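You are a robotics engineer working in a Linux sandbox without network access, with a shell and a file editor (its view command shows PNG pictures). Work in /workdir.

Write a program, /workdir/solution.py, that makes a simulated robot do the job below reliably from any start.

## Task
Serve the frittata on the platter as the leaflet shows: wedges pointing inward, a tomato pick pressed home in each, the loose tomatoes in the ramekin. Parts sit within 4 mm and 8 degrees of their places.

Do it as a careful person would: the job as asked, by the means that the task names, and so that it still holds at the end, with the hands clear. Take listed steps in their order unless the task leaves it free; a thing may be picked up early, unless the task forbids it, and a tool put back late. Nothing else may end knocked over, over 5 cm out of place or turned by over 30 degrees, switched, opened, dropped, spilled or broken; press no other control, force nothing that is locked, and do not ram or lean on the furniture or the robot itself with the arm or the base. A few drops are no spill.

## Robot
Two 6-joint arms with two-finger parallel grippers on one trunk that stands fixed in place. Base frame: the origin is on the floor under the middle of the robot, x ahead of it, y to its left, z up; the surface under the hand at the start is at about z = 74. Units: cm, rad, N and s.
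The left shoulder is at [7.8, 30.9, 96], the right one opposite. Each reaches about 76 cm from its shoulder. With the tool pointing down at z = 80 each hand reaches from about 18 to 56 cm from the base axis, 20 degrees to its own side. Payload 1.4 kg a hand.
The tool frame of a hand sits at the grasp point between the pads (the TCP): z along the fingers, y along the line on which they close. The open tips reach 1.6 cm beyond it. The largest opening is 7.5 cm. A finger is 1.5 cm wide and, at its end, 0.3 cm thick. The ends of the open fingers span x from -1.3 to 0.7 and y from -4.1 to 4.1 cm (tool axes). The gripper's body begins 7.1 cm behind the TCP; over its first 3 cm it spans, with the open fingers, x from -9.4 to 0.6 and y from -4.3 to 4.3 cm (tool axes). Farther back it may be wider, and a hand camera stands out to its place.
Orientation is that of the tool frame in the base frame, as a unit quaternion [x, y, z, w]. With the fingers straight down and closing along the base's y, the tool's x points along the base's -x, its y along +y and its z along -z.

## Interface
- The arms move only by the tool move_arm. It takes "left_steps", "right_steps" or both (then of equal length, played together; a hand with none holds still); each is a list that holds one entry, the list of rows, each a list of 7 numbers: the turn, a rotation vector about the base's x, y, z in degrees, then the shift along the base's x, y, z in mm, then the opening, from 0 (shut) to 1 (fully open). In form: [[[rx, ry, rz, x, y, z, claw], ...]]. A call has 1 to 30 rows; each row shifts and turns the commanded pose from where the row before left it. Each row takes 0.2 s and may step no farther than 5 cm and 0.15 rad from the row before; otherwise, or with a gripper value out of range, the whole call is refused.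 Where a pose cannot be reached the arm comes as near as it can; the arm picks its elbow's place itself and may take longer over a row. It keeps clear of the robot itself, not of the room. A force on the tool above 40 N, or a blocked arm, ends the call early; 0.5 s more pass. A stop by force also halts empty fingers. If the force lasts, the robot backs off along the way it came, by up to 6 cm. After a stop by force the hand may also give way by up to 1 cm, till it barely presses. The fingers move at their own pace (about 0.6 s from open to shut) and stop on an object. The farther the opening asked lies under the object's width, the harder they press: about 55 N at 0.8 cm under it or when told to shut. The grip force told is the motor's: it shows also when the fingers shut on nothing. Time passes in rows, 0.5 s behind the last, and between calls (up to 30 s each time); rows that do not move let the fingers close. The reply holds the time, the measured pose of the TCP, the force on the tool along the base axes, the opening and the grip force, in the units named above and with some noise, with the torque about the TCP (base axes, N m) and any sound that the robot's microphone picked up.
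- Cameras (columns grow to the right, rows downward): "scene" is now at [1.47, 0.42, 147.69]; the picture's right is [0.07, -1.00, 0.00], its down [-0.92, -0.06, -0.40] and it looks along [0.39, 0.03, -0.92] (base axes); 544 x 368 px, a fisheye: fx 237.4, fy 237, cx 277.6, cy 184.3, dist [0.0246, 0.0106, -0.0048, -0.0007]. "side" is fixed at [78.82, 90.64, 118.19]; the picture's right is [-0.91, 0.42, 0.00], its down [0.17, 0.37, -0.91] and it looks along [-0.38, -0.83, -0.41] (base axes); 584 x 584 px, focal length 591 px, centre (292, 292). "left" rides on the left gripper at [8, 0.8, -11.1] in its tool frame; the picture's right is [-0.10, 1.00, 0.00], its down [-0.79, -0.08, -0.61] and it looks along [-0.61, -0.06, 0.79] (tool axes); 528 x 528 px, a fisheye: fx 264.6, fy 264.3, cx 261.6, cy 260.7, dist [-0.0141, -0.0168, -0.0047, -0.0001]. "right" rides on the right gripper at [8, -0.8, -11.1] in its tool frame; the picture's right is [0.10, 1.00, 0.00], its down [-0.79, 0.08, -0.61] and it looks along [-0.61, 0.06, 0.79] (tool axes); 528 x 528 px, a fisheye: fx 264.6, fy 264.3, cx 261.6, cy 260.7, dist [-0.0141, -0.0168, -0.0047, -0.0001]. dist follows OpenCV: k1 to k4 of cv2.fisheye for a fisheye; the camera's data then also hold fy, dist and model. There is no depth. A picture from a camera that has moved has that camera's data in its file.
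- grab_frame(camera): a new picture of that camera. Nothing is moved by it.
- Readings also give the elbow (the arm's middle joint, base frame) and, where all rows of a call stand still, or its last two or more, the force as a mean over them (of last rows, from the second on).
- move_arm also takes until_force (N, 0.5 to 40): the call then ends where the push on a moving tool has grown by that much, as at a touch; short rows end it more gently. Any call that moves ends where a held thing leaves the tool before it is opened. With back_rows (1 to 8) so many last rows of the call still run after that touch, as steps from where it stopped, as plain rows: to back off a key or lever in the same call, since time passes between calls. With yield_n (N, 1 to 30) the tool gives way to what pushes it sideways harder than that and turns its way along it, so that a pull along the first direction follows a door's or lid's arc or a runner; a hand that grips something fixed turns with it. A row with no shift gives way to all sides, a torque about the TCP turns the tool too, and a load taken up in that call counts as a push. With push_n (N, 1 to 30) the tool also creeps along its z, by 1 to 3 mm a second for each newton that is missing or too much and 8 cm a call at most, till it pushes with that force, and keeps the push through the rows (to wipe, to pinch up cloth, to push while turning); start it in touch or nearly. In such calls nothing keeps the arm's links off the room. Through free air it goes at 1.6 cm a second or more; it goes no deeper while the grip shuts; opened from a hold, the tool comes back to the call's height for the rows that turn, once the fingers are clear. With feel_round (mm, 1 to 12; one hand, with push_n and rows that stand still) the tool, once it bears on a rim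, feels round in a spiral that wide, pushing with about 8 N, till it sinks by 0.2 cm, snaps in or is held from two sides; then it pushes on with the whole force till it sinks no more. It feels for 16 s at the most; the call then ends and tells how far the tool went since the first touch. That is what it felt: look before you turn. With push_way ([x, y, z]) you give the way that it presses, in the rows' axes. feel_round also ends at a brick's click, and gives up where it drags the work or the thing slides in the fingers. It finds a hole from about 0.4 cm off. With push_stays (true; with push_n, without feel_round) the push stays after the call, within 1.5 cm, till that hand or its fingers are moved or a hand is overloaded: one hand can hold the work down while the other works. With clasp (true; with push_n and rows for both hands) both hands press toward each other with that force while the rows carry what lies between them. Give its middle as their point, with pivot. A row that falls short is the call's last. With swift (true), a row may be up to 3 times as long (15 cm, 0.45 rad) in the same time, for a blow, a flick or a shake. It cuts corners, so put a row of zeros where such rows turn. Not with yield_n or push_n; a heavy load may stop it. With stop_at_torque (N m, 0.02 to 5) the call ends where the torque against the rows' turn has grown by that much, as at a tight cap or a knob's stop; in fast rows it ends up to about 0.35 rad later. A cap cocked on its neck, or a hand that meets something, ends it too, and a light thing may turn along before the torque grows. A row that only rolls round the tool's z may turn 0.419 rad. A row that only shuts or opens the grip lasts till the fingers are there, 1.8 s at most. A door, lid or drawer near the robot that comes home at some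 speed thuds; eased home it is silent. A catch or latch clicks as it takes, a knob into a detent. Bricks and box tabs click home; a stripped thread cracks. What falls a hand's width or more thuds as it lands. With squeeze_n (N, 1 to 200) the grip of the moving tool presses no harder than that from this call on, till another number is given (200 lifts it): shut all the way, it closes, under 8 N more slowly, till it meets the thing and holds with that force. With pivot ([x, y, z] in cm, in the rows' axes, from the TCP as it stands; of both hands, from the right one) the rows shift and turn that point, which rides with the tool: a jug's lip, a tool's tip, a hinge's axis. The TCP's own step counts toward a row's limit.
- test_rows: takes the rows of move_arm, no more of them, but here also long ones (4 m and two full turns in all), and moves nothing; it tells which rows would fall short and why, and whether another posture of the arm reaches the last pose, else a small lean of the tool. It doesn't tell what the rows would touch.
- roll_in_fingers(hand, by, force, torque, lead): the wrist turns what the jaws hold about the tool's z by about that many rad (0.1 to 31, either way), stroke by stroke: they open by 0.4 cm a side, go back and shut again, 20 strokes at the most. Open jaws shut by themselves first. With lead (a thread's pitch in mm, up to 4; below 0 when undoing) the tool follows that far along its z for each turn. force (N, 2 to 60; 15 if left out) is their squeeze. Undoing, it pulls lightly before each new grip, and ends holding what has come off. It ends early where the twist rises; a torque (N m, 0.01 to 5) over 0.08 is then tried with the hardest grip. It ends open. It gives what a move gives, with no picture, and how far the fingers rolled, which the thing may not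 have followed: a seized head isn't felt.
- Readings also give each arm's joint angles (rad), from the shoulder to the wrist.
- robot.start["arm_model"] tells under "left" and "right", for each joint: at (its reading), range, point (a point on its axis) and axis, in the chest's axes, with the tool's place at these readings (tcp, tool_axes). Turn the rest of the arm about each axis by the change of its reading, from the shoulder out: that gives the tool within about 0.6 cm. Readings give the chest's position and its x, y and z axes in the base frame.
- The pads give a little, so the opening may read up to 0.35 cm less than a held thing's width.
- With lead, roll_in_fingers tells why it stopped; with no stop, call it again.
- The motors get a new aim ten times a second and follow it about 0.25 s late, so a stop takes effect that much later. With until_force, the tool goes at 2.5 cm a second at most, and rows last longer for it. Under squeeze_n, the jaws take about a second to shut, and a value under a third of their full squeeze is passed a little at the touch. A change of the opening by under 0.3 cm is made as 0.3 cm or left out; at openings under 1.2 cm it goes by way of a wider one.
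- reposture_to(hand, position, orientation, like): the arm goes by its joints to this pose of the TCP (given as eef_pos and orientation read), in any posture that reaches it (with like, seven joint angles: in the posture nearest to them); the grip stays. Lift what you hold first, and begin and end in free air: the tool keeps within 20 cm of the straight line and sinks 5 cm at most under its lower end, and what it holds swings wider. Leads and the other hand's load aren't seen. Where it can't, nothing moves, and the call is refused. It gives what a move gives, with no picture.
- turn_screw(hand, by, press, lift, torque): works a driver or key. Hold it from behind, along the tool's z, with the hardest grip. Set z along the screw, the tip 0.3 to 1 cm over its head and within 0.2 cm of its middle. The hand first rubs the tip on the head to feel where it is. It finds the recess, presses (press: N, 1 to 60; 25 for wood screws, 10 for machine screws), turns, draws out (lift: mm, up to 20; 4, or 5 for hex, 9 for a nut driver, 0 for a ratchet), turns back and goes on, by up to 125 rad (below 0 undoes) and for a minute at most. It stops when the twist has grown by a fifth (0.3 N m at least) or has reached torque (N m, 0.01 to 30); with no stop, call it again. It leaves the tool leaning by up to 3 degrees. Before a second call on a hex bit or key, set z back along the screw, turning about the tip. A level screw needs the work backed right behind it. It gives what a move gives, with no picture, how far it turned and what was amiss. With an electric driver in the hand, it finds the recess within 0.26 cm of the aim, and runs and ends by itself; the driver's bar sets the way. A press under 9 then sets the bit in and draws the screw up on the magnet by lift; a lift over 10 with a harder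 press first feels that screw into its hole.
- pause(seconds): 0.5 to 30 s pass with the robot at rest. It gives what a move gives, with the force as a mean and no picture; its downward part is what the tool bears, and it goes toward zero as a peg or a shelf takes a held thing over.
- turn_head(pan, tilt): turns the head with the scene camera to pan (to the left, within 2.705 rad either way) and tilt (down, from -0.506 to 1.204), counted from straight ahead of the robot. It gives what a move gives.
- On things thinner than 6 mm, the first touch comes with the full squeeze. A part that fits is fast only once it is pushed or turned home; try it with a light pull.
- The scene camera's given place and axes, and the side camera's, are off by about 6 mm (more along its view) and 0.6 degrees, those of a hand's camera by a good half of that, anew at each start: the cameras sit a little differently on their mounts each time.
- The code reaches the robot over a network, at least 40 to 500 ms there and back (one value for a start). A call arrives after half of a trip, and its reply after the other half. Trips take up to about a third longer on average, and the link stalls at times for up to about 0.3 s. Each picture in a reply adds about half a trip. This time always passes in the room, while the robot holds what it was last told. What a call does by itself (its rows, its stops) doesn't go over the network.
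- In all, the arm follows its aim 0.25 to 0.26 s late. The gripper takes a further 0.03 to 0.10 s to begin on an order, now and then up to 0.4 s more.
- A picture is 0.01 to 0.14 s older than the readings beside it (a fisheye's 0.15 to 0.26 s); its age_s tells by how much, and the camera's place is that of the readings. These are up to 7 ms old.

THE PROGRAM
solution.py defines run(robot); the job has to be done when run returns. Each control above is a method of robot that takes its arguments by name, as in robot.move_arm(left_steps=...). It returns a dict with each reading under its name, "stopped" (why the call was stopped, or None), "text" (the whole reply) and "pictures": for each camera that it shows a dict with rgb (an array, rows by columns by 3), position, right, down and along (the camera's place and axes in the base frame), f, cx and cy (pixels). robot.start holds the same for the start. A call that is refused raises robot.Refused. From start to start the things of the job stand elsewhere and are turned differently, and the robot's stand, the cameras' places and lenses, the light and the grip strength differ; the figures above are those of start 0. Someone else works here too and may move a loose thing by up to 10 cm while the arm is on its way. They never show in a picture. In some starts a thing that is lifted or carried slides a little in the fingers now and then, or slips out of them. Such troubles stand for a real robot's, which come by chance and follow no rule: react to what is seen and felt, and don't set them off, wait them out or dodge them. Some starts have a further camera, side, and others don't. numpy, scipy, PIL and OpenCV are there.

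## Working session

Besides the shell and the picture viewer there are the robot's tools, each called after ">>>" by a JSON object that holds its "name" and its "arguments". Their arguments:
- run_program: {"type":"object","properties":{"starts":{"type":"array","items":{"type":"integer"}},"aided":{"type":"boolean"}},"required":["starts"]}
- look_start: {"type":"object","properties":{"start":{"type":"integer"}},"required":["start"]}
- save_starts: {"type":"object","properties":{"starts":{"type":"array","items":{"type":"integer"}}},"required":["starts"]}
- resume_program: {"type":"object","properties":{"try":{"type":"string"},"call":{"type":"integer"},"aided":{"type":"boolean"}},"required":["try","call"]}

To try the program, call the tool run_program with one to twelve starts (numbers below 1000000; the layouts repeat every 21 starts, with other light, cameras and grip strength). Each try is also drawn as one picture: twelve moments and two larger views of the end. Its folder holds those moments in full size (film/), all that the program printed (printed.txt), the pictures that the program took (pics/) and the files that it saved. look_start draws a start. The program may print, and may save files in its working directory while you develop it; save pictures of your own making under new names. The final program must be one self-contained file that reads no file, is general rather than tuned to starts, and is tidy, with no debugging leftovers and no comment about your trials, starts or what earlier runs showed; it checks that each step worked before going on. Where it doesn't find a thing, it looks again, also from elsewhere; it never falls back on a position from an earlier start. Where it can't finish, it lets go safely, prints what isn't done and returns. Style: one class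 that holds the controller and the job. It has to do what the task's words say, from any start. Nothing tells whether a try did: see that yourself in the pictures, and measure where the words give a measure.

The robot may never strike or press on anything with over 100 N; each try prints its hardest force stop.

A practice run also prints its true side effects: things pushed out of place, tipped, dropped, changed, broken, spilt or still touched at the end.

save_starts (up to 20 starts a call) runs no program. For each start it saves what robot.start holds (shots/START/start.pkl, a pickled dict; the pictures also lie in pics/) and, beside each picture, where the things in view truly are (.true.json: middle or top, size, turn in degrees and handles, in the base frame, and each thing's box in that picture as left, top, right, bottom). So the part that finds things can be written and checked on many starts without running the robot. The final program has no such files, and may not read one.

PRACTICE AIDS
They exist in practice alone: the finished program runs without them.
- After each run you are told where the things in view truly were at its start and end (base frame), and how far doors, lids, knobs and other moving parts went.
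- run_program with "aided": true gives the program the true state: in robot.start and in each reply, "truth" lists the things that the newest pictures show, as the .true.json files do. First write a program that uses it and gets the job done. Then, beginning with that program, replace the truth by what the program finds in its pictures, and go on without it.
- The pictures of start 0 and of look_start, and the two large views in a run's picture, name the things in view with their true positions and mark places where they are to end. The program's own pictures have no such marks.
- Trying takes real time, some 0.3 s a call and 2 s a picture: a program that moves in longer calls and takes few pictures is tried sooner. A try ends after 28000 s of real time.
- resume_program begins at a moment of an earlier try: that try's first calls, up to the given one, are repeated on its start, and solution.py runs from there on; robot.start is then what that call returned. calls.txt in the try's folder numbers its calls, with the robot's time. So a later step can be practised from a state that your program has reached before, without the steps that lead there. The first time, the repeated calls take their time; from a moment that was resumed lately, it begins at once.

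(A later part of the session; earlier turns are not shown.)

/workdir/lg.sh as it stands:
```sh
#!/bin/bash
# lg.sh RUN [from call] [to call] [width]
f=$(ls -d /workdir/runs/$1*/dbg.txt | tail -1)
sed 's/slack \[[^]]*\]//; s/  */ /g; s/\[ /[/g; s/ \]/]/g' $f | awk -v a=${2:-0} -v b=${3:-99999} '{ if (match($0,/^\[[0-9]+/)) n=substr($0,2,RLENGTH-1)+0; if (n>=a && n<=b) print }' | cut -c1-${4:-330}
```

```bash
cd /workdir; for r in 024_start2 024_start3; do ./lg.sh $r 0 999 220 | grep "TR \|TURNX\|FAIL\|TEXT\|PRINT" | sed 's/np.float64//g; s/, \[[^]]*\])/)/g' | cut -c1-150; done
```

```text
[113 329s] FAIL the wedge cannot be set down as it is held
[127 362s] FAIL the wedge cannot be set down as it is held
[141 395s] FAIL the wedge cannot be set down as it is held
[169 463s] TURNX 59.99999999999999 22 0 [69, -167]
[186 508s] TR pinched [56.6, -9.1, 74.8] -90.0 0 [(1, 90, [0.3, 0.4], 1), (2, 150, [0.3, -0.1], 1)] [(0.32), (0.4)]
[188 515s] TR turned [56.3, -8.9, 74.8] -38.0 0 [(1, 142, [0.1, 0.2], -2), (2, 202, [-0.5, -0.2], -1)] [(0.25), (0.43)]
[193 524s] TR done [56.3, -8.9, 74.8] -38.0 0 [(1, 142, [0.1, 0.2], -2), (2, 202, [-0.5, -0.2], -1)] [(1.94), (2.02)]
[195 524s] TURNX -59.99999999999999 22 0 [161, -102]
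[212 567s] TR pinched [56.3, -8.9, 74.8] -38.0 0 [(1, 142, [-0.1, 0.0], -2), (2, 202, [-0.5, -0.2], -1)] [(0.32), (0.25)]
[214 574s] TR turned [56.3, -7.8, 74.8] -90.0 0 [(1, 90, [0.1, 0.4], -5), (2, 150, [-0.7, -0.8], -5)] [(0.32), (0.25)]
[219 583s] TR done [56.3, -7.8, 74.8] -90.0 0 [(1, 90, [-0.5, 0.0], -3), (2, 150, [-0.7, -0.8], -5)] [(2.05), (2.05)]
[221 583s] TURNX 59.99999999999999 88 0 [77, -159]
[237 625s] TR pinched [56.4, -7.8, 74.8] -90.0 0 [(1, 90, [-0.5, 0.1], -3), (2, 150, [-0.6, -0.7], -5)] [(0.36), (0.4)]
[242 648s] TR turned [56.6, -8.8, 74.8] -35.0 0 [(1, 145, [-0.4, -0.0], -3), (2, 205, [-0.6, -0.9], -5)] [(0.32), (0.32)]
[247 656s] TR done [56.6, -8.8, 74.8] -35.0 0 [(1, 145, [-0.4, -0.0], -3), (2, 205, [-0.6, -0.9], -5)] [(2.02), (2.02)]
[249 656s] TURNX -59.99999999999999 88 0 [159, -107]
[262 688s] TR pinched [56.6, -8.7, 74.8] -35.0 0 [(1, 145, [-0.5, 0.1], -3), (2, 205, [-0.5, -0.8], -5)] [(0.29), (0.4)]
[267 710s] TR turned [57.3, -8.0, 74.8] -89.0 0 [(1, 91, [-0.5, 0.0], -3), (2, 151, [-0.5, -0.8], -5)] [(0.25), (0.4)]
[272 720s] TR done [57.3, -8.0, 74.8] -89.0 0 [(1, 91, [-0.5, -0.1], -2), (2, 151, [-0.5, -0.8], -5)] [(1.94), (1.94)]
[274 720s] TURNX 59.99999999999999 8 0 [69, -167]
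[290 761s] TR pinched [57.3, -8.0, 74.8] -89.0 0 [(1, 91, [-0.5, -0.1], -2), (2, 151, [-0.5, -0.8], -5)] [(0.36), (0.32)]
[292 766s] TR turned [56.7, -9.2, 74.8] -37.0 0 [(1, 143, [-0.6, 0.2], -4), (2, 203, [-0.6, -0.9], -7)] [(0.32), (0.32)]
[297 774s] TR done [56.7, -9.2, 74.8] -37.0 0 [(1, 143, [-0.6, 0.2], -4), (2, 203, [-0.6, -0.9], -7)] [(2.05), (2.05)]
[299 774s] TURNX -59.99999999999999 8 0 [159, -107]
[313 809s] TR pinched [56.7, -9.2, 74.8] -37.0 0 [(1, 143, [-0.6, 0.1], -3), (2, 203, [-0.6, -0.9], -7)] [(0.32), (0.36)]
[315 813s] TR turned [57.4, -7.6, 74.8] -86.0 0 [(1, 94, [-0.4, 1.0], -1), (2, 154, [-0.7, -1.2], -10)] [(0.29), (0.5)]
[320 822s] TR done [57.4, -7.6, 74.8] -86.0 0 [(1, 94, [-0.7, 0.9], 0), (2, 154, [-0.7, -1.2], -10)] [(1.98), (1.98)]
[322 822s] TURNX 59.99999999999999 22 0.8 [82, -166]
[335 854s] TR pinched [57.4, -7.6, 74.8] -86.0 0 [(1, 94, [-0.7, 0.9], 0), (2, 154, [-0.7, -1.2], -10)] [(0.4), (0.25)]
[337 858s] TR lifted [57.2, -7.6, 74.8] -85.0 0 [(1, 95, [-0.8, 0.8], -1), (2, 155, [-0.7, -1.4], -10)] [(0.4), (0.25)]
[339 864s] TR turned [56.3, -9.4, 74.8] -31.0 0 [(1, 149, [-0.8, 1.4], 1), (2, 209, [-0.7, -0.9], -8)] [(0.32), (0.25)]
[345 876s] TR done [56.3, -9.4, 74.8] -31.0 0 [(1, 149, [-0.8, 1.5], 1), (2, 209, [-0.7, -0.9], -8)] [(2.02), (1.94)]
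[347 876s] TURNX -59.99999999999999 22 0.8 [150, -105]
[362 912s] TR pinched [56.3, -9.4, 74.8] -31.0 0 [(1, 149, [-0.8, 1.4], 1), (2, 209, [-0.7, -0.9], -8)] [(0.43), (0.47)]
[364 915s] TR lifted [56.3, -9.4, 74.8] -31.0 0 [(1, 149, [-0.8, 1.4], 1), (2, 209, [-0.7, -0.9], -8)] [(0.43), (0.47)]
[366 922s] TR turned [56.4, -8.0, 74.8] -81.0 0 [(1, 99, [-0.6, 1.0], -3), (2, 159, [-0.7, -1.6], -14)] [(0.43), (0.32)]
[372 934s] TR done [56.4, -7.9, 74.8] -82.0 0 [(1, 98, [-0.8, 1.1], -2), (2, 158, [-0.8, -1.5], -14)] [(2.02), (2.02)]
[374 934s] TURNX 59.99999999999999 22 1.5 [87, -165]
[388 966s] TR pinched [56.4, -8.0, 74.8] -82.0 0 [(1, 98, [-0.7, 1.0], -3), (2, 158, [-0.8, -1.6], -14)] [(0.36), (0.4)]
[390 970s] TR lifted [56.2, -8.0, 75.1] -82.0 1 [(1, 98, [-0.7, 1.2], -2), (2, 158, [-0.8, -1.5], -13)] [(0.36), (0.36)]
 TEXT 391 stopped in row 19 (left hand): the held thing left the tool; the commanded pose is now the measured one
[391 976s] FAIL stopped in row 19 (left hand): the held thing left the tool; the commanded pose is now the measured one
[396 984s] TR done [56.9, -9.7, 74.8] -35.0 0 [(1, 145, [-0.7, 1.3], -2), (2, 205, [-0.7, -1.2], -11)] [(2.02), (2.05)]
[398 984s] TURNX -59.99999999999999 22 1.5 [148, -107]
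[412 1017s] TR pinched [57.0, -9.6, 74.8] -35.0 0 [(1, 145, [-0.8, 1.2], -2), (2, 205, [-0.8, -1.3], -12)] [(0.43), (0.4)]
[414 1020s] TR lifted [57.0, -9.5, 74.9] -35.0 0 [(1, 145, [-0.8, 1.2], -2), (2, 205, [-0.8, -1.3], -12)] [(0.43), (0.36)]
 TEXT 415 stopped in row 15 (right hand): the held thing left the tool; the commanded pose is now the measured one
[415 1025s] FAIL stopped in row 15 (right hand): the held thing left the tool; the commanded pose is now the measured one
[420 1034s] TR done [56.2, -7.9, 74.8] -67.0 0 [(1, 113, [-0.7, 1.0], -4), (2, 173, [-0.7, -1.5], -14)] [(2.05), (2.02)]
[95 252s] FAIL the wedge cannot be set down as it is held
[113 290s] FAIL the wedge cannot be set down as it is held
[131 328s] FAIL the wedge cannot be set down as it is held
[146 358s] FAIL the wedge cannot be set down as it is held
[175 420s] TURNX 59.99999999999999 22 0 [129, -139]
[190 458s] TR pinched [56.6, -9.1, 74.8] -89.0 0 [(1, 91, [0.2, 0.1], 0), (2, 151, [0.2, -0.0], 0)] [(0.35), (0.38)]
[192 464s] TR turned [58.3, -9.6, 74.8] -38.0 0 [(1, 142, [-0.6, -0.3], -7), (2, 202, [-0.0, 0.5], 2)] [(0.38), (0.49)]
[197 472s] TR done [58.3, -9.6, 74.8] -38.0 0 [(1, 142, [-0.6, -0.3], -7), (2, 202, [-0.0, 0.5], 2)] [(1.99), (1.99)]
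[199 472s] TURNX -59.99999999999999 22 0 [152, -106]
[215 511s] TR pinched [58.4, -9.6, 74.8] -38.0 0 [(1, 142, [-0.6, -0.2], -7), (2, 202, [0.1, 0.5], 2)] [(0.35), (0.35)]
[217 517s] TR turned [57.0, -8.1, 74.8] -92.0 0 [(1, 88, [-0.4, -0.1], -7), (2, 148, [-0.4, -0.3], -3)] [(0.38), (0.38)]
[222 524s] TR done [57.0, -8.1, 74.8] -92.0 0 [(1, 88, [-0.5, -0.2], -5), (2, 148, [-0.4, -0.3], -3)] [(1.96), (1.96)]
[224 524s] TURNX 59.99999999999999 88 0 [128, -140]
[242 568s] TR pinched [57.1, -8.2, 74.8] -91.0 0 [(1, 89, [-0.6, -0.3], -6), (2, 149, [-0.4, -0.3], -4)] [(0.35), (0.42)]
[247 589s] TR turned [57.4, -9.0, 74.8] -36.0 0 [(1, 144, [-0.6, -0.5], -7), (2, 204, [-0.4, -0.2], -3)] [(0.32), (0.42)]
[252 597s] TR done [57.4, -9.0, 74.8] -36.0 0 [(1, 144, [-0.6, -0.5], -7), (2, 204, [-0.4, -0.2], -3)] [(1.99), (1.99)]
[254 597s] TURNX -59.99999999999999 88 0 [157, -103]
[270 635s] TR pinched [57.4, -9.0, 74.8] -36.0 0 [(1, 144, [-0.6, -0.5], -7), (2, 204, [-0.4, -0.2], -3)] [(0.35), (0.35)]
[275 657s] TR turned [57.4, -8.2, 74.8] -90.0 0 [(1, 90, [-0.7, -0.6], -8), (2, 150, [-0.4, -0.3], -4)] [(0.32), (0.32)]
[280 664s] TR done [57.4, -8.2, 74.8] -90.0 0 [(1, 90, [-0.7, -0.6], -8), (2, 150, [-0.4, -0.3], -4)] [(2.03), (1.99)]
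[282 664s] TURNX 59.99999999999999 8 0 [99, -159]
[298 699s] TR pinched [57.4, -8.2, 74.8] -90.0 0 [(1, 90, [-0.7, -0.6], -8), (2, 150, [-0.4, -0.3], -4)] [(0.38), (0.24)]
[300 703s] TR turned [57.4, -9.6, 74.8] -35.0 0 [(1, 145, [-0.7, -0.3], -9), (2, 205, [-0.6, 0.1], -3)] [(0.38), (0.24)]
[305 710s] TR done [57.4, -9.6, 74.8] -35.0 0 [(1, 145, [-0.7, -0.3], -9), (2, 205, [-0.6, 0.1], -3)] [(1.96), (2.03)]
[307 710s] TURNX -59.99999999999999 8 0 [157, -103]
[325 750s] TR pinched [57.5, -9.6, 74.8] -35.0 0 [(1, 145, [-0.6, -0.3], -9), (2, 205, [-0.5, 0.1], -3)] [(0.35), (0.38)]
[327 754s] TR turned [57.0, -7.9, 74.8] -89.0 0 [(1, 91, [-0.4, 0.3], -5), (2, 151, [-0.5, -0.4], -6)] [(0.38), (0.38)]
[332 761s] TR done [57.0, -7.9, 74.8] -89.0 0 [(1, 91, [-0.6, 0.3], -4), (2, 151, [-0.5, -0.4], -6)] [(1.99), (1.99)]
[334 761s] TURNX 59.99999999999999 22 0.8 [130, -129]
[348 796s] TR pinched [57.0, -7.9, 74.8] -89.0 0 [(1, 91, [-0.6, 0.3], -4), (2, 151, [-0.6, -0.4], -6)] [(0.35), (0.42)]
[350 799s] TR lifted [57.0, -7.9, 74.8] -89.0 0 [(1, 91, [-0.6, 0.3], -4), (2, 151, [-0.6, -0.4], -6)] [(0.35), (0.42)]
[352 805s] TR turned [57.9, -9.6, 74.8] -37.0 0 [(1, 143, [-0.7, -0.1], -12), (2, 203, [-0.5, -0.0], -5)] [(0.38), (0.42)]
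[358 815s] TR done [57.9, -9.5, 74.8] -37.0 0 [(1, 143, [-0.8, -0.0], -11), (2, 203, [-0.6, 0.1], -5)] [(1.96), (1.99)]
[360 815s] TURNX -59.99999999999999 22 0.8 [156, -105]
[375 852s] TR pinched [57.9, -9.6, 74.8] -37.0 0 [(1, 143, [-0.7, -0.1], -11), (2, 203, [-0.6, -0.0], -5)] [(0.35), (0.35)]
[377 855s] TR lifted [57.9, -9.5, 74.9] -37.0 0 [(1, 143, [-0.7, -0.1], -11), (2, 203, [-0.6, 0.1], -5)] [(0.35), (0.35)]
[379 861s] TR turned [56.6, -7.9, 74.8] -91.0 0 [(1, 89, [-0.4, 0.2], -10), (2, 149, [-0.6, -0.6], -11)] [(0.32), (0.32)]
[385 871s] TR done [56.6, -7.9, 74.8] -91.0 0 [(1, 89, [-0.6, 0.0], -10), (2, 149, [-0.6, -0.6], -12)] [(2.03), (1.99)]
[387 871s] TURNX 59.99999999999999 22 1.5 [131, -129]
[402 908s] TR pinched [56.6, -7.9, 74.8] -91.0 0 [(1, 89, [-0.7, 0.0], -9), (2, 149, [-0.6, -0.6], -12)] [(0.42), (0.38)]
[404 911s] TR lifted [56.5, -7.9, 75.2] -91.0 2 [(1, 89, [-0.6, 0.0], -9), (2, 149, [-0.6, -0.6], -12)] [(0.42), (0.38)]
[406 917s] TR turned [57.3, -10.1, 74.8] -38.0 0 [(1, 142, [-0.7, 0.0], -10), (2, 202, [-0.7, -0.6], -11)] [(0.42), (0.38)]
[412 927s] TR done [57.1, -9.8, 74.8] -37.0 0 [(1, 143, [-0.8, -0.0], -11), (2, 203, [-0.6, -0.5], -11)] [(1.99), (1.99)]
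[414 927s] TURNX -59.99999999999999 22 1.5 [156, -93]
[428 960s] TR pinched [57.2, -9.8, 74.8] -37.0 0 [(1, 143, [-0.7, 0.0], -11), (2, 203, [-0.6, -0.5], -11)] [(0.38), (0.38)]
[430 963s] TR lifted [57.1, -9.8, 74.9] -37.0 0 [(1, 143, [-0.7, 0.0], -11), (2, 203, [-0.7, -0.6], -11)] [(0.38), (0.38)]
 TEXT 431 stopped in row 16 (right hand): the held thing left the tool; the commanded pose is now the measured one
[431 968s] FAIL stopped in row 16 (right hand): the held thing left the tool; the commanded pose is now the measured one
[436 975s] TR done [56.2, -7.8, 74.8] -75.0 0 [(1, 105, [-0.7, 0.1], -10), (2, 165, [-0.7, -0.8], -16)] [(1.99), (1.99)]
```

```bash
cd /workdir; ./lg.sh 021_start8 638 730 420 | grep -v "SET_DOWN\|STEP\|PARK" | sed 's/| platter [^|]*//' | cut -c1-300 | head -70;
```

```text
[638 1522s] obs l | wedge [48.9 5.48 76.46] 149.1 d[0.08 0.33 -0.44 -0.29 0.18 0.07] m0.91/104 true [49.0, 5.2, 76.1] 149.0/0
[638 1522s] TAKE right pick [31.48 -5.23 75.2] gap 4.0 cost 0.1 ybt [-15. 0. 0.] at [-0. 0. -0.]
[641 1533s] obs r | pick [31.38 -5.22 75.19] 89.2 d[9.74 -1.47 -1.93 -0.11 0.01 -0.02] m0.97/59 true [31.4, -5.6, 75.2] -14.0/105
[642 1536s] settle r 1 [0.02 -0.03 0.14]
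[643 1539s] settle r 1 [-0.01 -0.04 -0.]
[645 1542s] fingers 0.0 [(2.24, 7.1)]
[646 1542s] obs r | pick [31.45 -5.16 75.18] 89.7 d[-2.55 -0.08 0.52 0.08 0.06 -0.] m0.95/44 true [31.4, -5.5, 75.2] -14.0/105
[647 1545s] PIVOT
[649 1552s] obs r | HELD [-0.08 0.01 0.99] d[-0.03 0.53 0.11 0.01 -0. 0.01] m0.89/44 b107 true [43.8, -14.5, 87.0] 43.0/95
[653 1568s] settle l 1 [0.03 -0.02 0.01]
[656 1577s] obs r | HELD [-0.12 0.03 1.04] d[-0.27 -0.33 -0.25 -0.05 0.02 0.05] m0.63/41 b30 true [28.9, -29.3, 96.0] 0.0/105
[658 1579s] fingers 0.0 [(2.16, 20.4)]
[658 1579s] PIERCE
[658 1579s] release [47.74 6.17 79.61] 90.1 gap 4.0 cost 0.6
[662 1594s] obs r | wedge [48.89 5.32 76.47] 149.1 d[0. 0.02 0.03 -0.01 -0.15 0.01] m0.86/104 true [49.0, 5.2, 76.1] 149.0/0 | HELD [-0.15 0.04 1.1] d[-1.38 -0.84 0.84 -0.03 0.01 0.06] m0.55/40 b29 true [47.4, 5.7, 85.4] -138.0/75
[662 1594s] release [47.74 6.02 79.62] 90.3 gap 4.0 cost 0.1
[664 1597s] obs r | wedge [48.82 5.3 76.46] 149.0 d[-0.01 0.03 -0.18 -0.08 -0.03 -0.] m0.79/103 true [49.0, 5.2, 76.1] 149.0/0 | HELD [-0.19 0.03 1.14] d[-0.9 -1.25 0.29 -0.04 -0.01 0.04] m0.65/40 b28 true [47.7, 5.4, 82.6] -146.0/76
[666 1603s] settle r 2 [-0.05 -0.02 0.18]
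[668 1608s] press [-0.3, 0.3, 1.2] [47.12 5.56 79.09]
[669 1610s] press [-1.7, -2.1, 5.4] [46.43 5.02 78.15]
[670 1612s] press [-3.1, -1.8, 10.6] [46.33 4.85 77.95]
[671 1614s] press [-2.3, -2.9, 16.2] [46.14 4.78 77.77]
[672 1616s] press [0.1, -1.1, 20.7] [46.06 4.71 77.61]
[673 1617s] press [-2.5, -2.1, 25.2] [45.77 4.5 77.06]
 TEXT 674 stopped in row 5 (right hand): the arm was blocked (hand on something outside); the commanded pose is now the measured one
[674 1619s] press [-1.7, -1.1, 6.7] [46.12 3.95 77.98]
[675 1620s] PRINT trying again: the pick did not go home
[675 1620s] RECOVER
[676 1623s] LAY_ASIDE
[676 1623s] release [31. 2. 77.84] 104.9 gap 4.0 cost 8.6
[678 1627s] obs r | HELD [-0.21 0.04 1.12] d[-0.12 0.41 -0.15 -0.03 0.01 -0.03] m0.68/40 b28 true [30.1, 0.8, 81.0] -174.0/87
[678 1627s] release [31. 2. 77.82] 105.5 gap 4.0 cost 8.1
[681 1636s] settle r 2 [0.04 0.02 -0.1]
[683 1642s] settle r 1 [0.01 -0.06 0.12]
[684 1643s] fingers 4.0 [(3.96, 0.0)]
[686 1645s] obs r | pick [30.67 1.62 76.23] 120.2 d[14.75 -3.21 14.9 -0.32 -0.44 -1.37] m0.65/60 true [31.1, 1.9, 75.2] 124.0/95
[686 1645s] TAKE right pick [30.67 1.62 76.23] gap 4.0 cost 0.2 ybt [102. 0. 46.] at [0. 0. -0.]
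[688 1650s] obs r | pick [31.12 2.78 75.18] 119.7 d[-19.69 21. 0.46 0.45 1.16 -1.05] m0.45/64 true [31.1, 1.9, 75.2] 124.0/95
[688 1650s] PRINT trying again: the pick has shifted
[688 1650s] RECOVER
[688 1650s] TAKE right pick [39.06 -19.9 75.21] gap 3.2 cost 0.9 ybt [109. 0. 7.] at [0. 0. -0.]
[690 1655s] obs r | pick [39.01 -19.91 75.19] -4.0 d[-1. 0.44 -0.62 -0.05 -0.01 -0.02] m0.95/60 true [47.6, -26.8, 75.2] -47.0/94
[691 1658s] settle r 1 [0.04 0.06 0.07]
[692 1661s] settle r 1 [0.06 0.06 0.13]
[694 1663s] fingers 0.0 [(2.28, 5.2)]
[695 1663s] obs r | pick [39.18 -19.85 75.18] 4.4 d[2.9 -2.55 1.04 0.17 0.06 -0.] m0.94/49 true [47.6, -26.8, 75.2] -47.0/94
[696 1666s] PIVOT
[698 1673s] obs r | HELD [-0.05 0.02 1.08] d[0.11 -1.48 0.26 -0.01 0. 0.09] m0.88/48 b102 true [47.6, -26.8, 75.2] -47.0/94
[702 1690s] settle l 1 [0.02 -0.01 0.12]
[705 1698s] obs r | HELD [-0.06 0.02 1.09] d[-1.11 -0.06 0.88 -0. 0. 0.02] m0.58/43 b30 true [32.6, -36.8, 75.2] -25.0/105
[707 1701s] fingers 0.0 [(2.16, 20.1)]
[707 1701s] PIERCE
[707 1701s] release [47.66 5.99 79.62] 25.5 gap 4.0 cost 0.6
[711 1716s] obs r | wedge [48.76 5.46 76.49] 148.5 d[-0.01 -0.05 -0.43 -0.06 0.16 0.02] m0.78/104 true [49.1, 5.4, 76.1] 150.0/0 | HELD [-0.1 0.05 1.15] d[-1.28 -0.36 0.89 -0.04 0.03 0.06] m0.55/42 b30 true [31.1, 1.9, 75.2] 124.0/95
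[711 1716s] release [47.61 6.16 79.64] 31.3 gap 4.0 cost 0.0
[713 1720s] obs r | wedge [48.7 5.37 76.48] 148.1 d[0. 0.01 -0.38 -0.06 -0.09 -0.01] m0.75/103 true [49.1, 5.4, 76.1] 150.0/0 | HELD [-0.11 0.05 1.18] d[0.61 -0.17 -0.03 -0.02 0. 0.03] m0.58/43 b29 true [31.1, 1.9, 75.2] 124.0/95
[714 1723s] settle r 1 [0.08 -0.01 -0.08]
[716 1728s] press [-0.6, -0.6, 2.9] [46.94 5.67 79.1]
[717 1730s] press [-2.6, -1.4, 6.2] [46.26 5.06 78.12]
[718 1731s] press [-2.7, -1.8, 11.8] [46.14 4.97 77.95]
[719 1733s] press [-1.4, -1.3, 16.3] [45.98 4.83 77.73]
[720 1735s] press [-3.1, -2.0, 22.1] [45.9 4.74 77.55]
[721 1737s] press [-2.1, -0.7, 25.7] [45.56 4.49 76.78]
 TEXT 722 stopped in row 4 (right hand): the arm was blocked; the commanded pose is now the measured one
[722 1738s] press [-1.9, -1.5, 6.4] [46.2 5.08 78.14]
[723 1740s] PRINT trying again: the pick did not go home
```

```bash
cd /workdir; ls; wc -l src/*; cat mk.sh; cat rs.sh; cat lg.sh; cat src/a_geometry.py
```

```text
dev
lg.sh
mk.sh
ov.py
pics
rs.sh
runs
sh.py
shots
solution.py
src
src_bak1
start0
sub.py
tl.py
v
   395 src/a_geometry.py
   251 src/b_views.py
   247 src/b_wfind.py
    88 src/c_room.py
   334 src/d_plan.py
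   198 src/e_motion.py
   110 src/f_look.py
   174 src/g_handle.py
   157 src/h_job.py
  1954 total
#!/bin/bash
# mk.sh [wrapper]: builds lib.py (no run) and solution.py
cd /workdir; cat src/[a-y]_*.py > dev/lib.py
if [ -n "$1" ]; then cat dev/lib.py dev/wrap_$1.py > solution.py; else cat dev/lib.py src/z_run.py > solution.py; fi
python -c "import ast;ast.parse(open('solution.py').read())"; wc -l solution.py
#!/bin/bash
# rs.sh RUN CALL [steps] [fails] [script]
cd /workdir; f=$(ls -d runs/$1*/ck/$(printf %04d $2).pkl); echo "{\"resume\":\"/workdir/$f\",\"steps\":${3:-200},\"fails\":${4:-2},\"script\":\"$5\"}" > dev/cfg.json; cat dev/cfg.json; ./mk.sh dev
#!/bin/bash
# lg.sh RUN [from call] [to call] [width]
f=$(ls -d /workdir/runs/$1*/dbg.txt | tail -1)
sed 's/slack \[[^]]*\]//; s/  */ /g; s/\[ /[/g; s/ \]/]/g' $f | awk -v a=${2:-0} -v b=${3:-99999} '{ if (match($0,/^\[[0-9]+/)) n=substr($0,2,RLENGTH-1)+0; if (n>=a && n<=b) print }' | cut -c1-${4:-330}
"""Serves the frittata as the leaflet shows it.

The hands' cameras survey the table, and the same pictures calibrate the arms. The ramekin, the
tomatoes, the wedges and the picks then go onto the platter in the leaflet's order. The far side of
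the platter is out of reach, so both hands turn it by its rim like a turntable.
Lengths are in cm, angles in rad, forces in N; a pose is a 4 x 4 matrix in the base frame.
"""
import itertools
import re
from collections import Counter
from types import SimpleNamespace as Record

import cv2
import numpy as np
from scipy import ndimage
from scipy.spatial import ConvexHull
from scipy.spatial.transform import Rotation

HANDS = ("left", "right")
TABLE = 74.0
UP = np.array([0.0, 0.0, 1.0])
DOWNWARD = np.diag([-1.0, 1.0, -1.0])
SECTOR = np.pi / 3
deg = np.radians


# ---------------------------------------------------------------- geometry

def norm(v):
    return np.linalg.norm(v, axis=-1)


def unit(v):
    return np.asarray(v, float) / (norm(v)[..., None] + 1e-12)


def wrap(angle, period=2 * np.pi):
    return (angle + period / 2) % period - period / 2


def heading(v):
    return np.arctan2(v[..., 1], v[..., 0])


def polar(angle):
    return np.stack([np.cos(angle), np.sin(angle), np.zeros_like(angle)], -1)


def about(axis, angle):
    """Rotation matrices about one of the coordinate axes."""
    out = np.zeros(np.shape(angle) + (3, 3))
    i, j = (axis + 1) % 3, (axis + 2) % 3
    out[..., axis, axis] = 1
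    out[..., i, i] = out[..., j, j] = np.cos(angle)
    out[..., j, i] = np.sin(angle)
    out[..., i, j] = -np.sin(angle)
    return out


def turn(vector):
    return Rotation.from_rotvec(vector).as_matrix()


def turn_between(a, b):
    """The least rotation that takes direction a to direction b."""
    return turn(unit(np.cross(a, b)) * np.arccos(np.clip(unit(a) @ unit(b), -1, 1)))


def pose(rotation, position):
    out = np.zeros(np.broadcast_shapes(np.shape(rotation)[:-2], np.shape(position)[:-1]) + (4, 4))
    out[..., :3, :3], out[..., :3, 3], out[..., 3, 3] = rotation, position, 1
    return out


def rot(frame):
    return frame[..., :3, :3]


def pos(frame):
    return frame[..., :3, 3]


def inverse(frame):
    back = np.swapaxes(rot(frame), -1, -2)
    return pose(back, -(back @ frame[..., :3, 3:])[..., 0])


def apply(frame, points):
    """Points of a frame, given in its parent; many frames take a list of points each."""
    offset = pos(frame) if np.ndim(points) == 1 or frame.ndim == 2 else pos(frame)[..., None, :]
    return np.asarray(points, float) @ np.swapaxes(rot(frame), -1, -2) + offset


def shifted(frame, by):
    return pose(rot(frame), pos(frame) + by)


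def nudged(frame, twist):
    """The frame turned about its origin by twist[:3] and shifted by twist[3:]."""
    return pose(turn(twist[:3]) @ rot(frame), pos(frame) + twist[3:])


def twist_to(a, b):
    return np.r_[Rotation.from_matrix(rot(b) @ rot(a).T).as_rotvec(), pos(b) - pos(a)]


def placed(rotation, local, point):
    """Poses with these rotations that bring their own point `local` to `point`."""
    return pose(rotation, point - (rotation @ np.asarray(local, float)[..., None])[..., 0])


def grid(*axes):
    return [a.ravel() for a in np.meshgrid(*axes, indexing="ij")]


def tool_rotation(yaw, bank, tilt):
    """Fingers down; tilt leans them away from the camera, bank lifts one finger over the other."""
    return about(2, yaw) @ about(0, bank) @ about(1, -np.asarray(tilt)) @ DOWNWARD


def backed(tool, height):
    """The tool drawn back between its fingers' faces, as steeply as can be."""
    closing = tool[..., :3, 1]
    return shifted(tool, height * unit(UP - closing * closing[..., 2:]))


def eased(count):
    t = np.arange(1, count + 1) / count
    return 1 - (1 - t) ** 2 * (1 + 2 * t)


# ---------------------------------------------------------------- arms

STIFFNESS = np.array([80.0, 80.0, 80.0, 10.0, 10.0, 10.0])
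FULL_GAP = 7.5
# How an arm departs from its readings: joint offsets, sag per N m, play, the camera's seat, the base's place.
FLAW_MEAN = np.r_[0, -5, -3, -10, 0, 0, 0, 0.85, -0.15, 6, 0, 7, -2, [0] * 14] / 1e3
FLAW_SPREAD = np.r_[8, 8, 8, 35, 30, 30, 0.1, 0.5, 0.6, 3, 8, 5, 1, [0.4] * 5, [5] * 3, [300] * 3, [3000] * 3] / 1e3
# How far a joint trails its command, in mrad: constant, friction, load, friction under load.
LAG_MEAN = np.array([[0, 8, 0, 0], [-2, 10.5, -0.4, 2.4], [-3, 11, 0, 1.5], [0, 19, 0, 3], [0, 19, 0, 0], [0, 16, 0, 0]])
LAG_SPREAD = np.array([2, 3, 0.3, 0.4] * 6)
# At rest only the turntable keeps some of its drive, which holds it to one side of its play.
REST_DRIVE = np.array([0.35, 0, 0, 0, 0, 0])
# How well the commanded pose is known after the robot has set it to the measured one, in (mm, mrad) squared.
OFFSET_DOUBT = np.diag([2.0, 2, 2, 6, 6, 6]) ** 2
# By how much a joint misses a small step, as it sticks and slips.
JITTER = np.array([1.2, 4, 5, 4, 3, 3]) / 1e3


def read_arm(start, hand):
    """The arm's dimensions and limits: a turntable, three parallel joints, a side joint and a roll."""
    model, used = start["arm_model"][hand], [0, 1, 3, 4, 5, 6]
    chest = np.round(start["chest position"], 1)
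    point, axis, at = (np.array(model[key], float)[used] for key in ("point", "axis", "at"))
    point += chest
    tool, outward = np.array(model["tool_axes"]).T, np.cross(axis[1], UP)
    sign = np.sign([axis[0, 2], 1, 1, 1, axis[4] @ outward, -axis[5] @ tool[:, 2]])
    forearm = point[3] - point[2]
    bend = at[1] + at[2] - np.arctan2(forearm @ outward, forearm[2])
    zero = np.array([0, 0, bend, -bend, np.pi / 2, 0])
    reach = np.linalg.lstsq(np.c_[axis[4], -axis[5]], point[5] - point[4], rcond=None)[0][0]
    wrist = point[4] + reach * axis[4]
    limits = (np.array(model["range"])[used] - zero[:, None]) * sign[:, None]
    arm = Record(name=hand, base=np.r_[point[0, :2], point[1, 2]], flaws=FLAW_MEAN, slack=np.zeros(6),
                 low=limits.min(1), high=limits.max(1),
                 links=[(point[1] - point[0]) @ outward, norm(point[2] - point[1]), norm(forearm), norm(wrist - point[3])],
                 tcp=(np.array(model["tcp"]) + chest - wrist) @ tool)
    # Whatever the flaws are, together they leave the fingertips within millimetres of their reading at the start.
    q = (at - zero) * sign
    lever = 100 * jacobian(arm, q)[:3]
    drift = np.hstack([lever, lever * joint_loads(arm, q), np.zeros((3, 12)), np.eye(3)])
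    arm.flaws = arm.flaw_mean = np.r_[FLAW_MEAN[:24], -drift @ FLAW_MEAN]
    arm.flaw_hold = np.diag(FLAW_SPREAD ** -2) + drift.T @ drift / 0.3 ** 2
    return arm


def skeleton(arm, q):
    """Shoulder, elbow, end of the forearm, wrist and the tool's pose."""
    outward, pitch = polar(q[..., 0]), np.cumsum(q[..., 1:4], -1)
    joints = [arm.base + arm.flaws[24:] + arm.links[0] * outward]
    for i in range(3):
        along = np.sin(pitch[..., i, None]) * outward + np.cos(pitch[..., i, None]) * UP
        joints.append(joints[-1] + arm.links[i + 1] * along)
    rotation = (about(2, q[..., 0]) @ about(1, pitch[..., 2] - np.pi) @ about(0, q[..., 4])
                @ about(2, q[..., 5]) @ DOWNWARD)
    return (*joints, pose(rotation, joints[-1] + rotation @ arm.tcp))


def tool_pose(arm, q):
    return skeleton(arm, q)[-1]


def joint_angles(arm, tool):
    wrist = pos(tool) - rot(tool) @ arm.tcp - arm.base - arm.flaws[24:]
    yaw = heading(wrist)
    m = about(2, -yaw) @ rot(tool) @ DOWNWARD
    pitch = np.arctan2(m[..., 0, 2], m[..., 2, 2]) + np.pi
    offset, upper, fore, link = arm.links
    x = norm(wrist[..., :2]) - offset - link * np.sin(pitch)
    z = wrist[..., 2] - link * np.cos(pitch)
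    elbow = np.arccos(np.clip((x * x + z * z - upper ** 2 - fore ** 2) / (2 * upper * fore), -1, 1))
    shoulder = np.arctan2(x, z) - np.arctan2(fore * np.sin(elbow), upper + fore * np.cos(elbow))
    return np.stack([yaw, shoulder, elbow, pitch - shoulder - elbow, -np.arcsin(np.clip(m[..., 1, 2], -1, 1)),
                     np.arctan2(m[..., 1, 0], m[..., 1, 1])], -1)


def read_angles(arm, tool):
    """The joint angles that belong to a pose as the robot reports it."""
    return joint_angles(arm, shifted(tool, arm.flaws[24:]))


def joint_room(arm, q):
    """How far the joints are from their stops and the elbow from being stretched; below 0 is too near."""
    return np.minimum(np.minimum(q - arm.low, arm.high - q).min(-1) - 0.09, q[..., 2] - 0.28)


def joint_loads(arm, q):
    """The torque of gravity on each joint, in N m."""
    shoulder, elbow, end, wrist, tool = skeleton(arm, q)
    centres = np.array([(shoulder + elbow) / 2, (elbow + end) / 2, (end + wrist) / 2, wrist + rot(tool) @ [0.3, 0, 5.5]])
    weights = np.outer([1.3, 1.0, 0.45, 0.9], -0.0981 * UP)
    across = polar(q[0] + np.pi / 2)
    side = about(2, q[0]) @ about(1, q[1:4].sum() - np.pi)[:, 0]
    hinges = [(shoulder, across, 0), (elbow, across, 1), (end, across, 2), (wrist, side, 3), (wrist, -tool[:3, 2], 3)]
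    return np.array([0] + [np.cross(centres[i:] - at, weights[i:]).sum(0) @ axis for at, axis, i in hinges])


def joint_flaws(flaws, loads, way):
    """True joint angles less their readings."""
    return flaws[:6] + flaws[6:12] * loads + flaws[12:18] * way


def jacobian(arm, q, point=(0, 0, 0)):
    """Per joint: the shift of a point of the tool in m, then the tool's turn in its own axes."""
    here, there = tool_pose(arm, q), tool_pose(arm, q + 1e-4 * np.eye(6))
    shift = (apply(there, point) - apply(here, point)) / 100
    return np.hstack([shift, Rotation.from_matrix(rot(here).T @ rot(there)).as_rotvec()]).T * 1e4


def trim(arm, q, goal, point):
    """A small step toward a pose, judged at a point of the tool, by only those joints that are worth their jitter."""
    tool, weights = tool_pose(arm, q), np.array([1, 1, 0.5, 3, 3, 3])
    lack = weights * np.r_[apply(goal, point) - apply(tool, point), twist_to(tool, goal)[:3] @ rot(tool)]
    levers = (weights * [100, 100, 100, 1, 1, 1])[:, None] * jacobian(arm, q, point)
    choices = np.array(list(itertools.product((0, 1), repeat=6)))
    steps = np.linalg.pinv(levers * choices[:, None]) @ lack
    return steps[np.argmin(norm(lack - steps @ levers.T) ** 2 + choices @ (norm(levers.T) * JITTER) ** 2 + norm(steps) ** 2)]


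def lag_terms(arm, q, way):
    """What the trailing of the joints is linear in: their friction, and an offset of the commanded pose."""
    loads, terms = joint_loads(arm, q), np.zeros((6, 30))
    for j in range(6):
        terms[j, 4 * j:4 * j + 4] = 1, way[j], loads[j], way[j] * abs(loads[j])
    jac = jacobian(arm, q)
    terms[:, 24:] = np.linalg.solve(jac.T @ jac + 1e-4 * np.eye(6), jac.T)
    return terms


def command_for(arm, reading, drive):
    """The command under which the joints stand at a reading, driven by these shares of their friction."""
    return reading + lag_terms(arm, reading, drive) @ arm.lag / 1e3


# ---------------------------------------------------------------- shapes

def ring(radius, z, count=32):
    return radius * polar(np.arange(count) * 2 * np.pi / count) + z * UP


def convex(points, tint=None, radius=None, hollow=False):
    """A convex part; one with a tint is looked for in pictures, one with a radius is a ball."""
    points = np.asarray(points, float)
    middle = points.mean(0)
    return Record(points=points, tint=tint, radius=radius, hollow=hollow, middle=middle, size=norm(points - middle).max(),
                  planes=np.unique(ConvexHull(points).equations.round(4), axis=0))


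def ball(radius, tint=None, z=0.0):
    rings = [ring(radius * np.cos(a), z + radius * np.sin(a), 10) for a in deg([-75, -45, -15, 15, 45, 75])]
    return convex(np.vstack(rings), tint, radius)


def prism(corners, bottom, top, tint=None):
    return convex([[x, y, z] for z in (bottom, top) for x, y in corners], tint)


def dish(low_radius, bottom, high_radius, top, tint, count):
    return convex(np.vstack([ring(low_radius, bottom, count), ring(high_radius, top, count)]), tint, hollow=True)


def slab(length, width, height, corner, tint):
    arcs = [(np.sign(np.cos(a)) * (length / 2 - corner) + corner * np.cos(a), np.sign(np.sin(a)) * (width / 2 - corner) + corner * np.sin(a))
            for a in deg(np.add.outer([0, 90, 180, 270], [1, 30, 60, 89]).ravel())]
    return prism(arcs, 0, height, tint)


FLOOR = 0.8
WEDGE_PLACE = 9.08
WEDGE_OUTLINE = ([(x, side * y) for x, y in ((-4.35, 0.06), (-4.15, 0.25), (3.85, 2.5)) for side in (1, -1)]
                 + [(9.5 * np.cos(a) - 5.1, 9.5 * np.sin(a)) for a in deg(np.linspace(-14.4, 14.4, 7))])
HOLE = np.array([1.35, 0.0, 1.3])
PICK_TIP = np.array([0.0, 0.0, -3.85])
PICK_SEAT = HOLE + 1.85 * UP
SHAPES = {
    "platter": [dish(13.87, 0.2, 14.71, 1.66, "white", 120), dish(3.72, FLOOR, 3.72, 1.3, None, 32)],
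    "board": [slab(23.6, 22.6, 1.2, 2.0, "brown")],
    "holder": [slab(8.8, 15.0, 2.5, 0.6, "brown")],
    "tray": [slab(4.8, 21.8, 0.6, 1.6, "white")],
    "ramekin": [dish(3.48, 0.07, 4.31, 3.35, "blue", 48)],
    "tomato": [ball(1.18, "red")],
    "wedge": [prism(WEDGE_OUTLINE, -1.23, 1.26, "egg")],
    "pick": [ball(1.18, "red"), prism(ring(1.33, 0)[:, :2], -1.82, -1.28, "green"),
             convex(np.vstack([ring(0.14, 3.3, 6), ring(0.14, -2.9, 6), PICK_TIP])), ball(0.35, z=3.37)],
}
# Hollow things as lines in their section (radius, height, radius, height, half thickness).
SECTIONS = {"platter": [(0, 0.4, 13.5, 0.4, 0.35), (13.8, 0.3, 14.35, 1.2, 0.38), (3.88, 0.4, 3.88, 1.0, 0.2)],
            "ramekin": [(0, 0.2, 3.2, 0.2, 0.2), (3.2, 0.2, 4.1, 3.2, 0.2)]}

# A finger from its tip backward: z, front edge, back edge, thickness.
FINGER = np.array([[1.6, 0.55, 0.0, 0.3], [0.9, 0.62, -0.7, 0.38], [0.0, 0.7, -1.7, 0.5], [-0.8, 0.75, -2.55, 0.7],
                   [-2.0, 0.8, -3.9, 1.25], [-3.5, 0.9, -5.5, 1.95], [-5.0, 1.0, -8.5, 2.6], [-6.5, 1.0, -9.0, 2.6]])
FINGER_PARTS = [(side, convex([[x, side * y, z] for z, front, back, thick in rows for x in (front, back) for y in (0, thick)]))
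                for side in (1, -1) for rows in (FINGER[:4], FINGER[3:6], FINGER[5:] * [1, 1, 0.6, 1])]
FINGER_EDGES = np.array([[np.interp(-z, -FINGER[:, 0], FINGER[:, i]), 0, z] for i in (1, 2) for z in np.arange(1.6, -2.5, -0.1)])
PALM_PARTS = [prism([(-9.4, -4.5), (-9.4, 4.5), (0.9, 4.5), (0.9, -4.5)], -10, -6.5), prism(ring(3.2, 0, 12)[:, :2] - [4.4, 0], -20, -8)]


def hand_spheres():
    """The hand as rows of x, y, z, radius, and the side to which each one moves as the fingers open."""
    rows = []
    for z in np.r_[1.6:-1:-0.5, -1.5:-7:-1.0]:
        front, back, thick = (np.interp(-z, -FINGER[:, 0], FINGER[:, i]) for i in (1, 2, 3))
        for x in np.linspace(back, front, 2 + int((front - back) / (0.8 if z > -1 else 1.5))):
            rows += [(x, side * y, z, 0 if z > -1 else 0.15, side) for side in (1, -1) for y in (0, thick)]
    rows += [(x, y, z, 1.2, 0) for x, y, z in zip(*grid(np.linspace(-8.4, -0.2, 6), np.linspace(-3.5, 3.5, 5), [-7.4, -9.3]))]
    rows += [(-4.4, 0, z, 3.6, 0) for z in (-11.5, -14, -16.5)] + [(x, 0, -12, 1.2, 0) for x in (0, 2, 4, 6)]
    return np.array(rows + [(8.9, y, -12, 1.7, 0) for y in (-0.8, 0.8)])


HAND = hand_spheres()


def hand_points(tool, gap):
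    return apply(tool, HAND[:, :3] + np.multiply.outer(np.multiply.outer(gap, HAND[:, 4] / 2), [0, 1, 0]))


def true_angles(arm, reading=None, way=None):
    reading, way = (arm.reading, arm.way) if reading is None else (reading, way)
    return reading + joint_flaws(arm.flaws, joint_loads(arm, reading), way) + arm.slack


def true_pose(arm):
    return tool_pose(arm, true_angles(arm))


def hand_parts(tool, gap):
    fingers = [(part, tool @ pose(np.eye(3), [0, side * gap / 2, 0])) for side, part in FINGER_PARTS]
    return fingers + [(part, tool) for part in PALM_PARTS]


def link_spheres(arm, q):
    """Centres and radii of spheres that fill the arm's links."""
    shoulder, elbow, end, wrist, _ = skeleton(arm, q)
    spans = [(shoulder, elbow, (0.4, 0.6, 0.8, 1.0), 5.0), (elbow, end, (0.2, 0.4, 0.6, 0.8), 4.8), (end, wrist, (0, 0.6), 4.2)]
    return (np.stack([a + t * (b - a) for a, b, steps, _ in spans for t in steps], -2),
            np.array([radius for _, _, steps, radius in spans for _ in steps]))


def arm_spheres(arm, q):
    """A coarse hull of a whole arm, to keep the two arms apart."""
    links, radii = link_spheres(arm, q)
    hand = [[-4.4, 0, -14], [-4.2, 0, -7], [-1, 0, -1], [7, 0, -12]]
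    return np.concatenate([links, apply(tool_pose(arm, q), hand)], -2), np.r_[radii, 5, 7.5, 5, 4]


def distance_to(thing, points):
    """Signed distance from points to a thing, good up to a few cm."""
    local = apply(inverse(thing.pose), points)
    if thing.kind in SECTIONS:
        flat, out = np.c_[norm(local[:, :2]), local[:, 2]], []
        for r0, z0, r1, z1, thick in SECTIONS[thing.kind]:
            offset, span = flat - [r0, z0], np.array([r1 - r0, z1 - z0])
            out.append(norm(offset - np.outer(np.clip(offset @ span / (span @ span), 0, 1), span)) - thick)
        if thing.kind == "platter":
            aside = flat[:, 0] * np.sin(wrap(heading(local), SECTOR))
            out.append(norm(np.c_[aside, flat[:, 0] - np.clip(flat[:, 0], 4, 14), np.maximum(flat[:, 1] - 0.95, 0)]) - 0.25)
        return np.min(out, 0)
    return np.min([norm(local - part.middle) - part.radius if part.radius
                   else (local @ part.planes[:, :3].T + part.planes[:, 3]).max(1) for part in SHAPES[thing.kind]], 0)


def parts_of(things):
    return [(part, thing.pose) for thing in things for part in SHAPES[thing.kind]]
```

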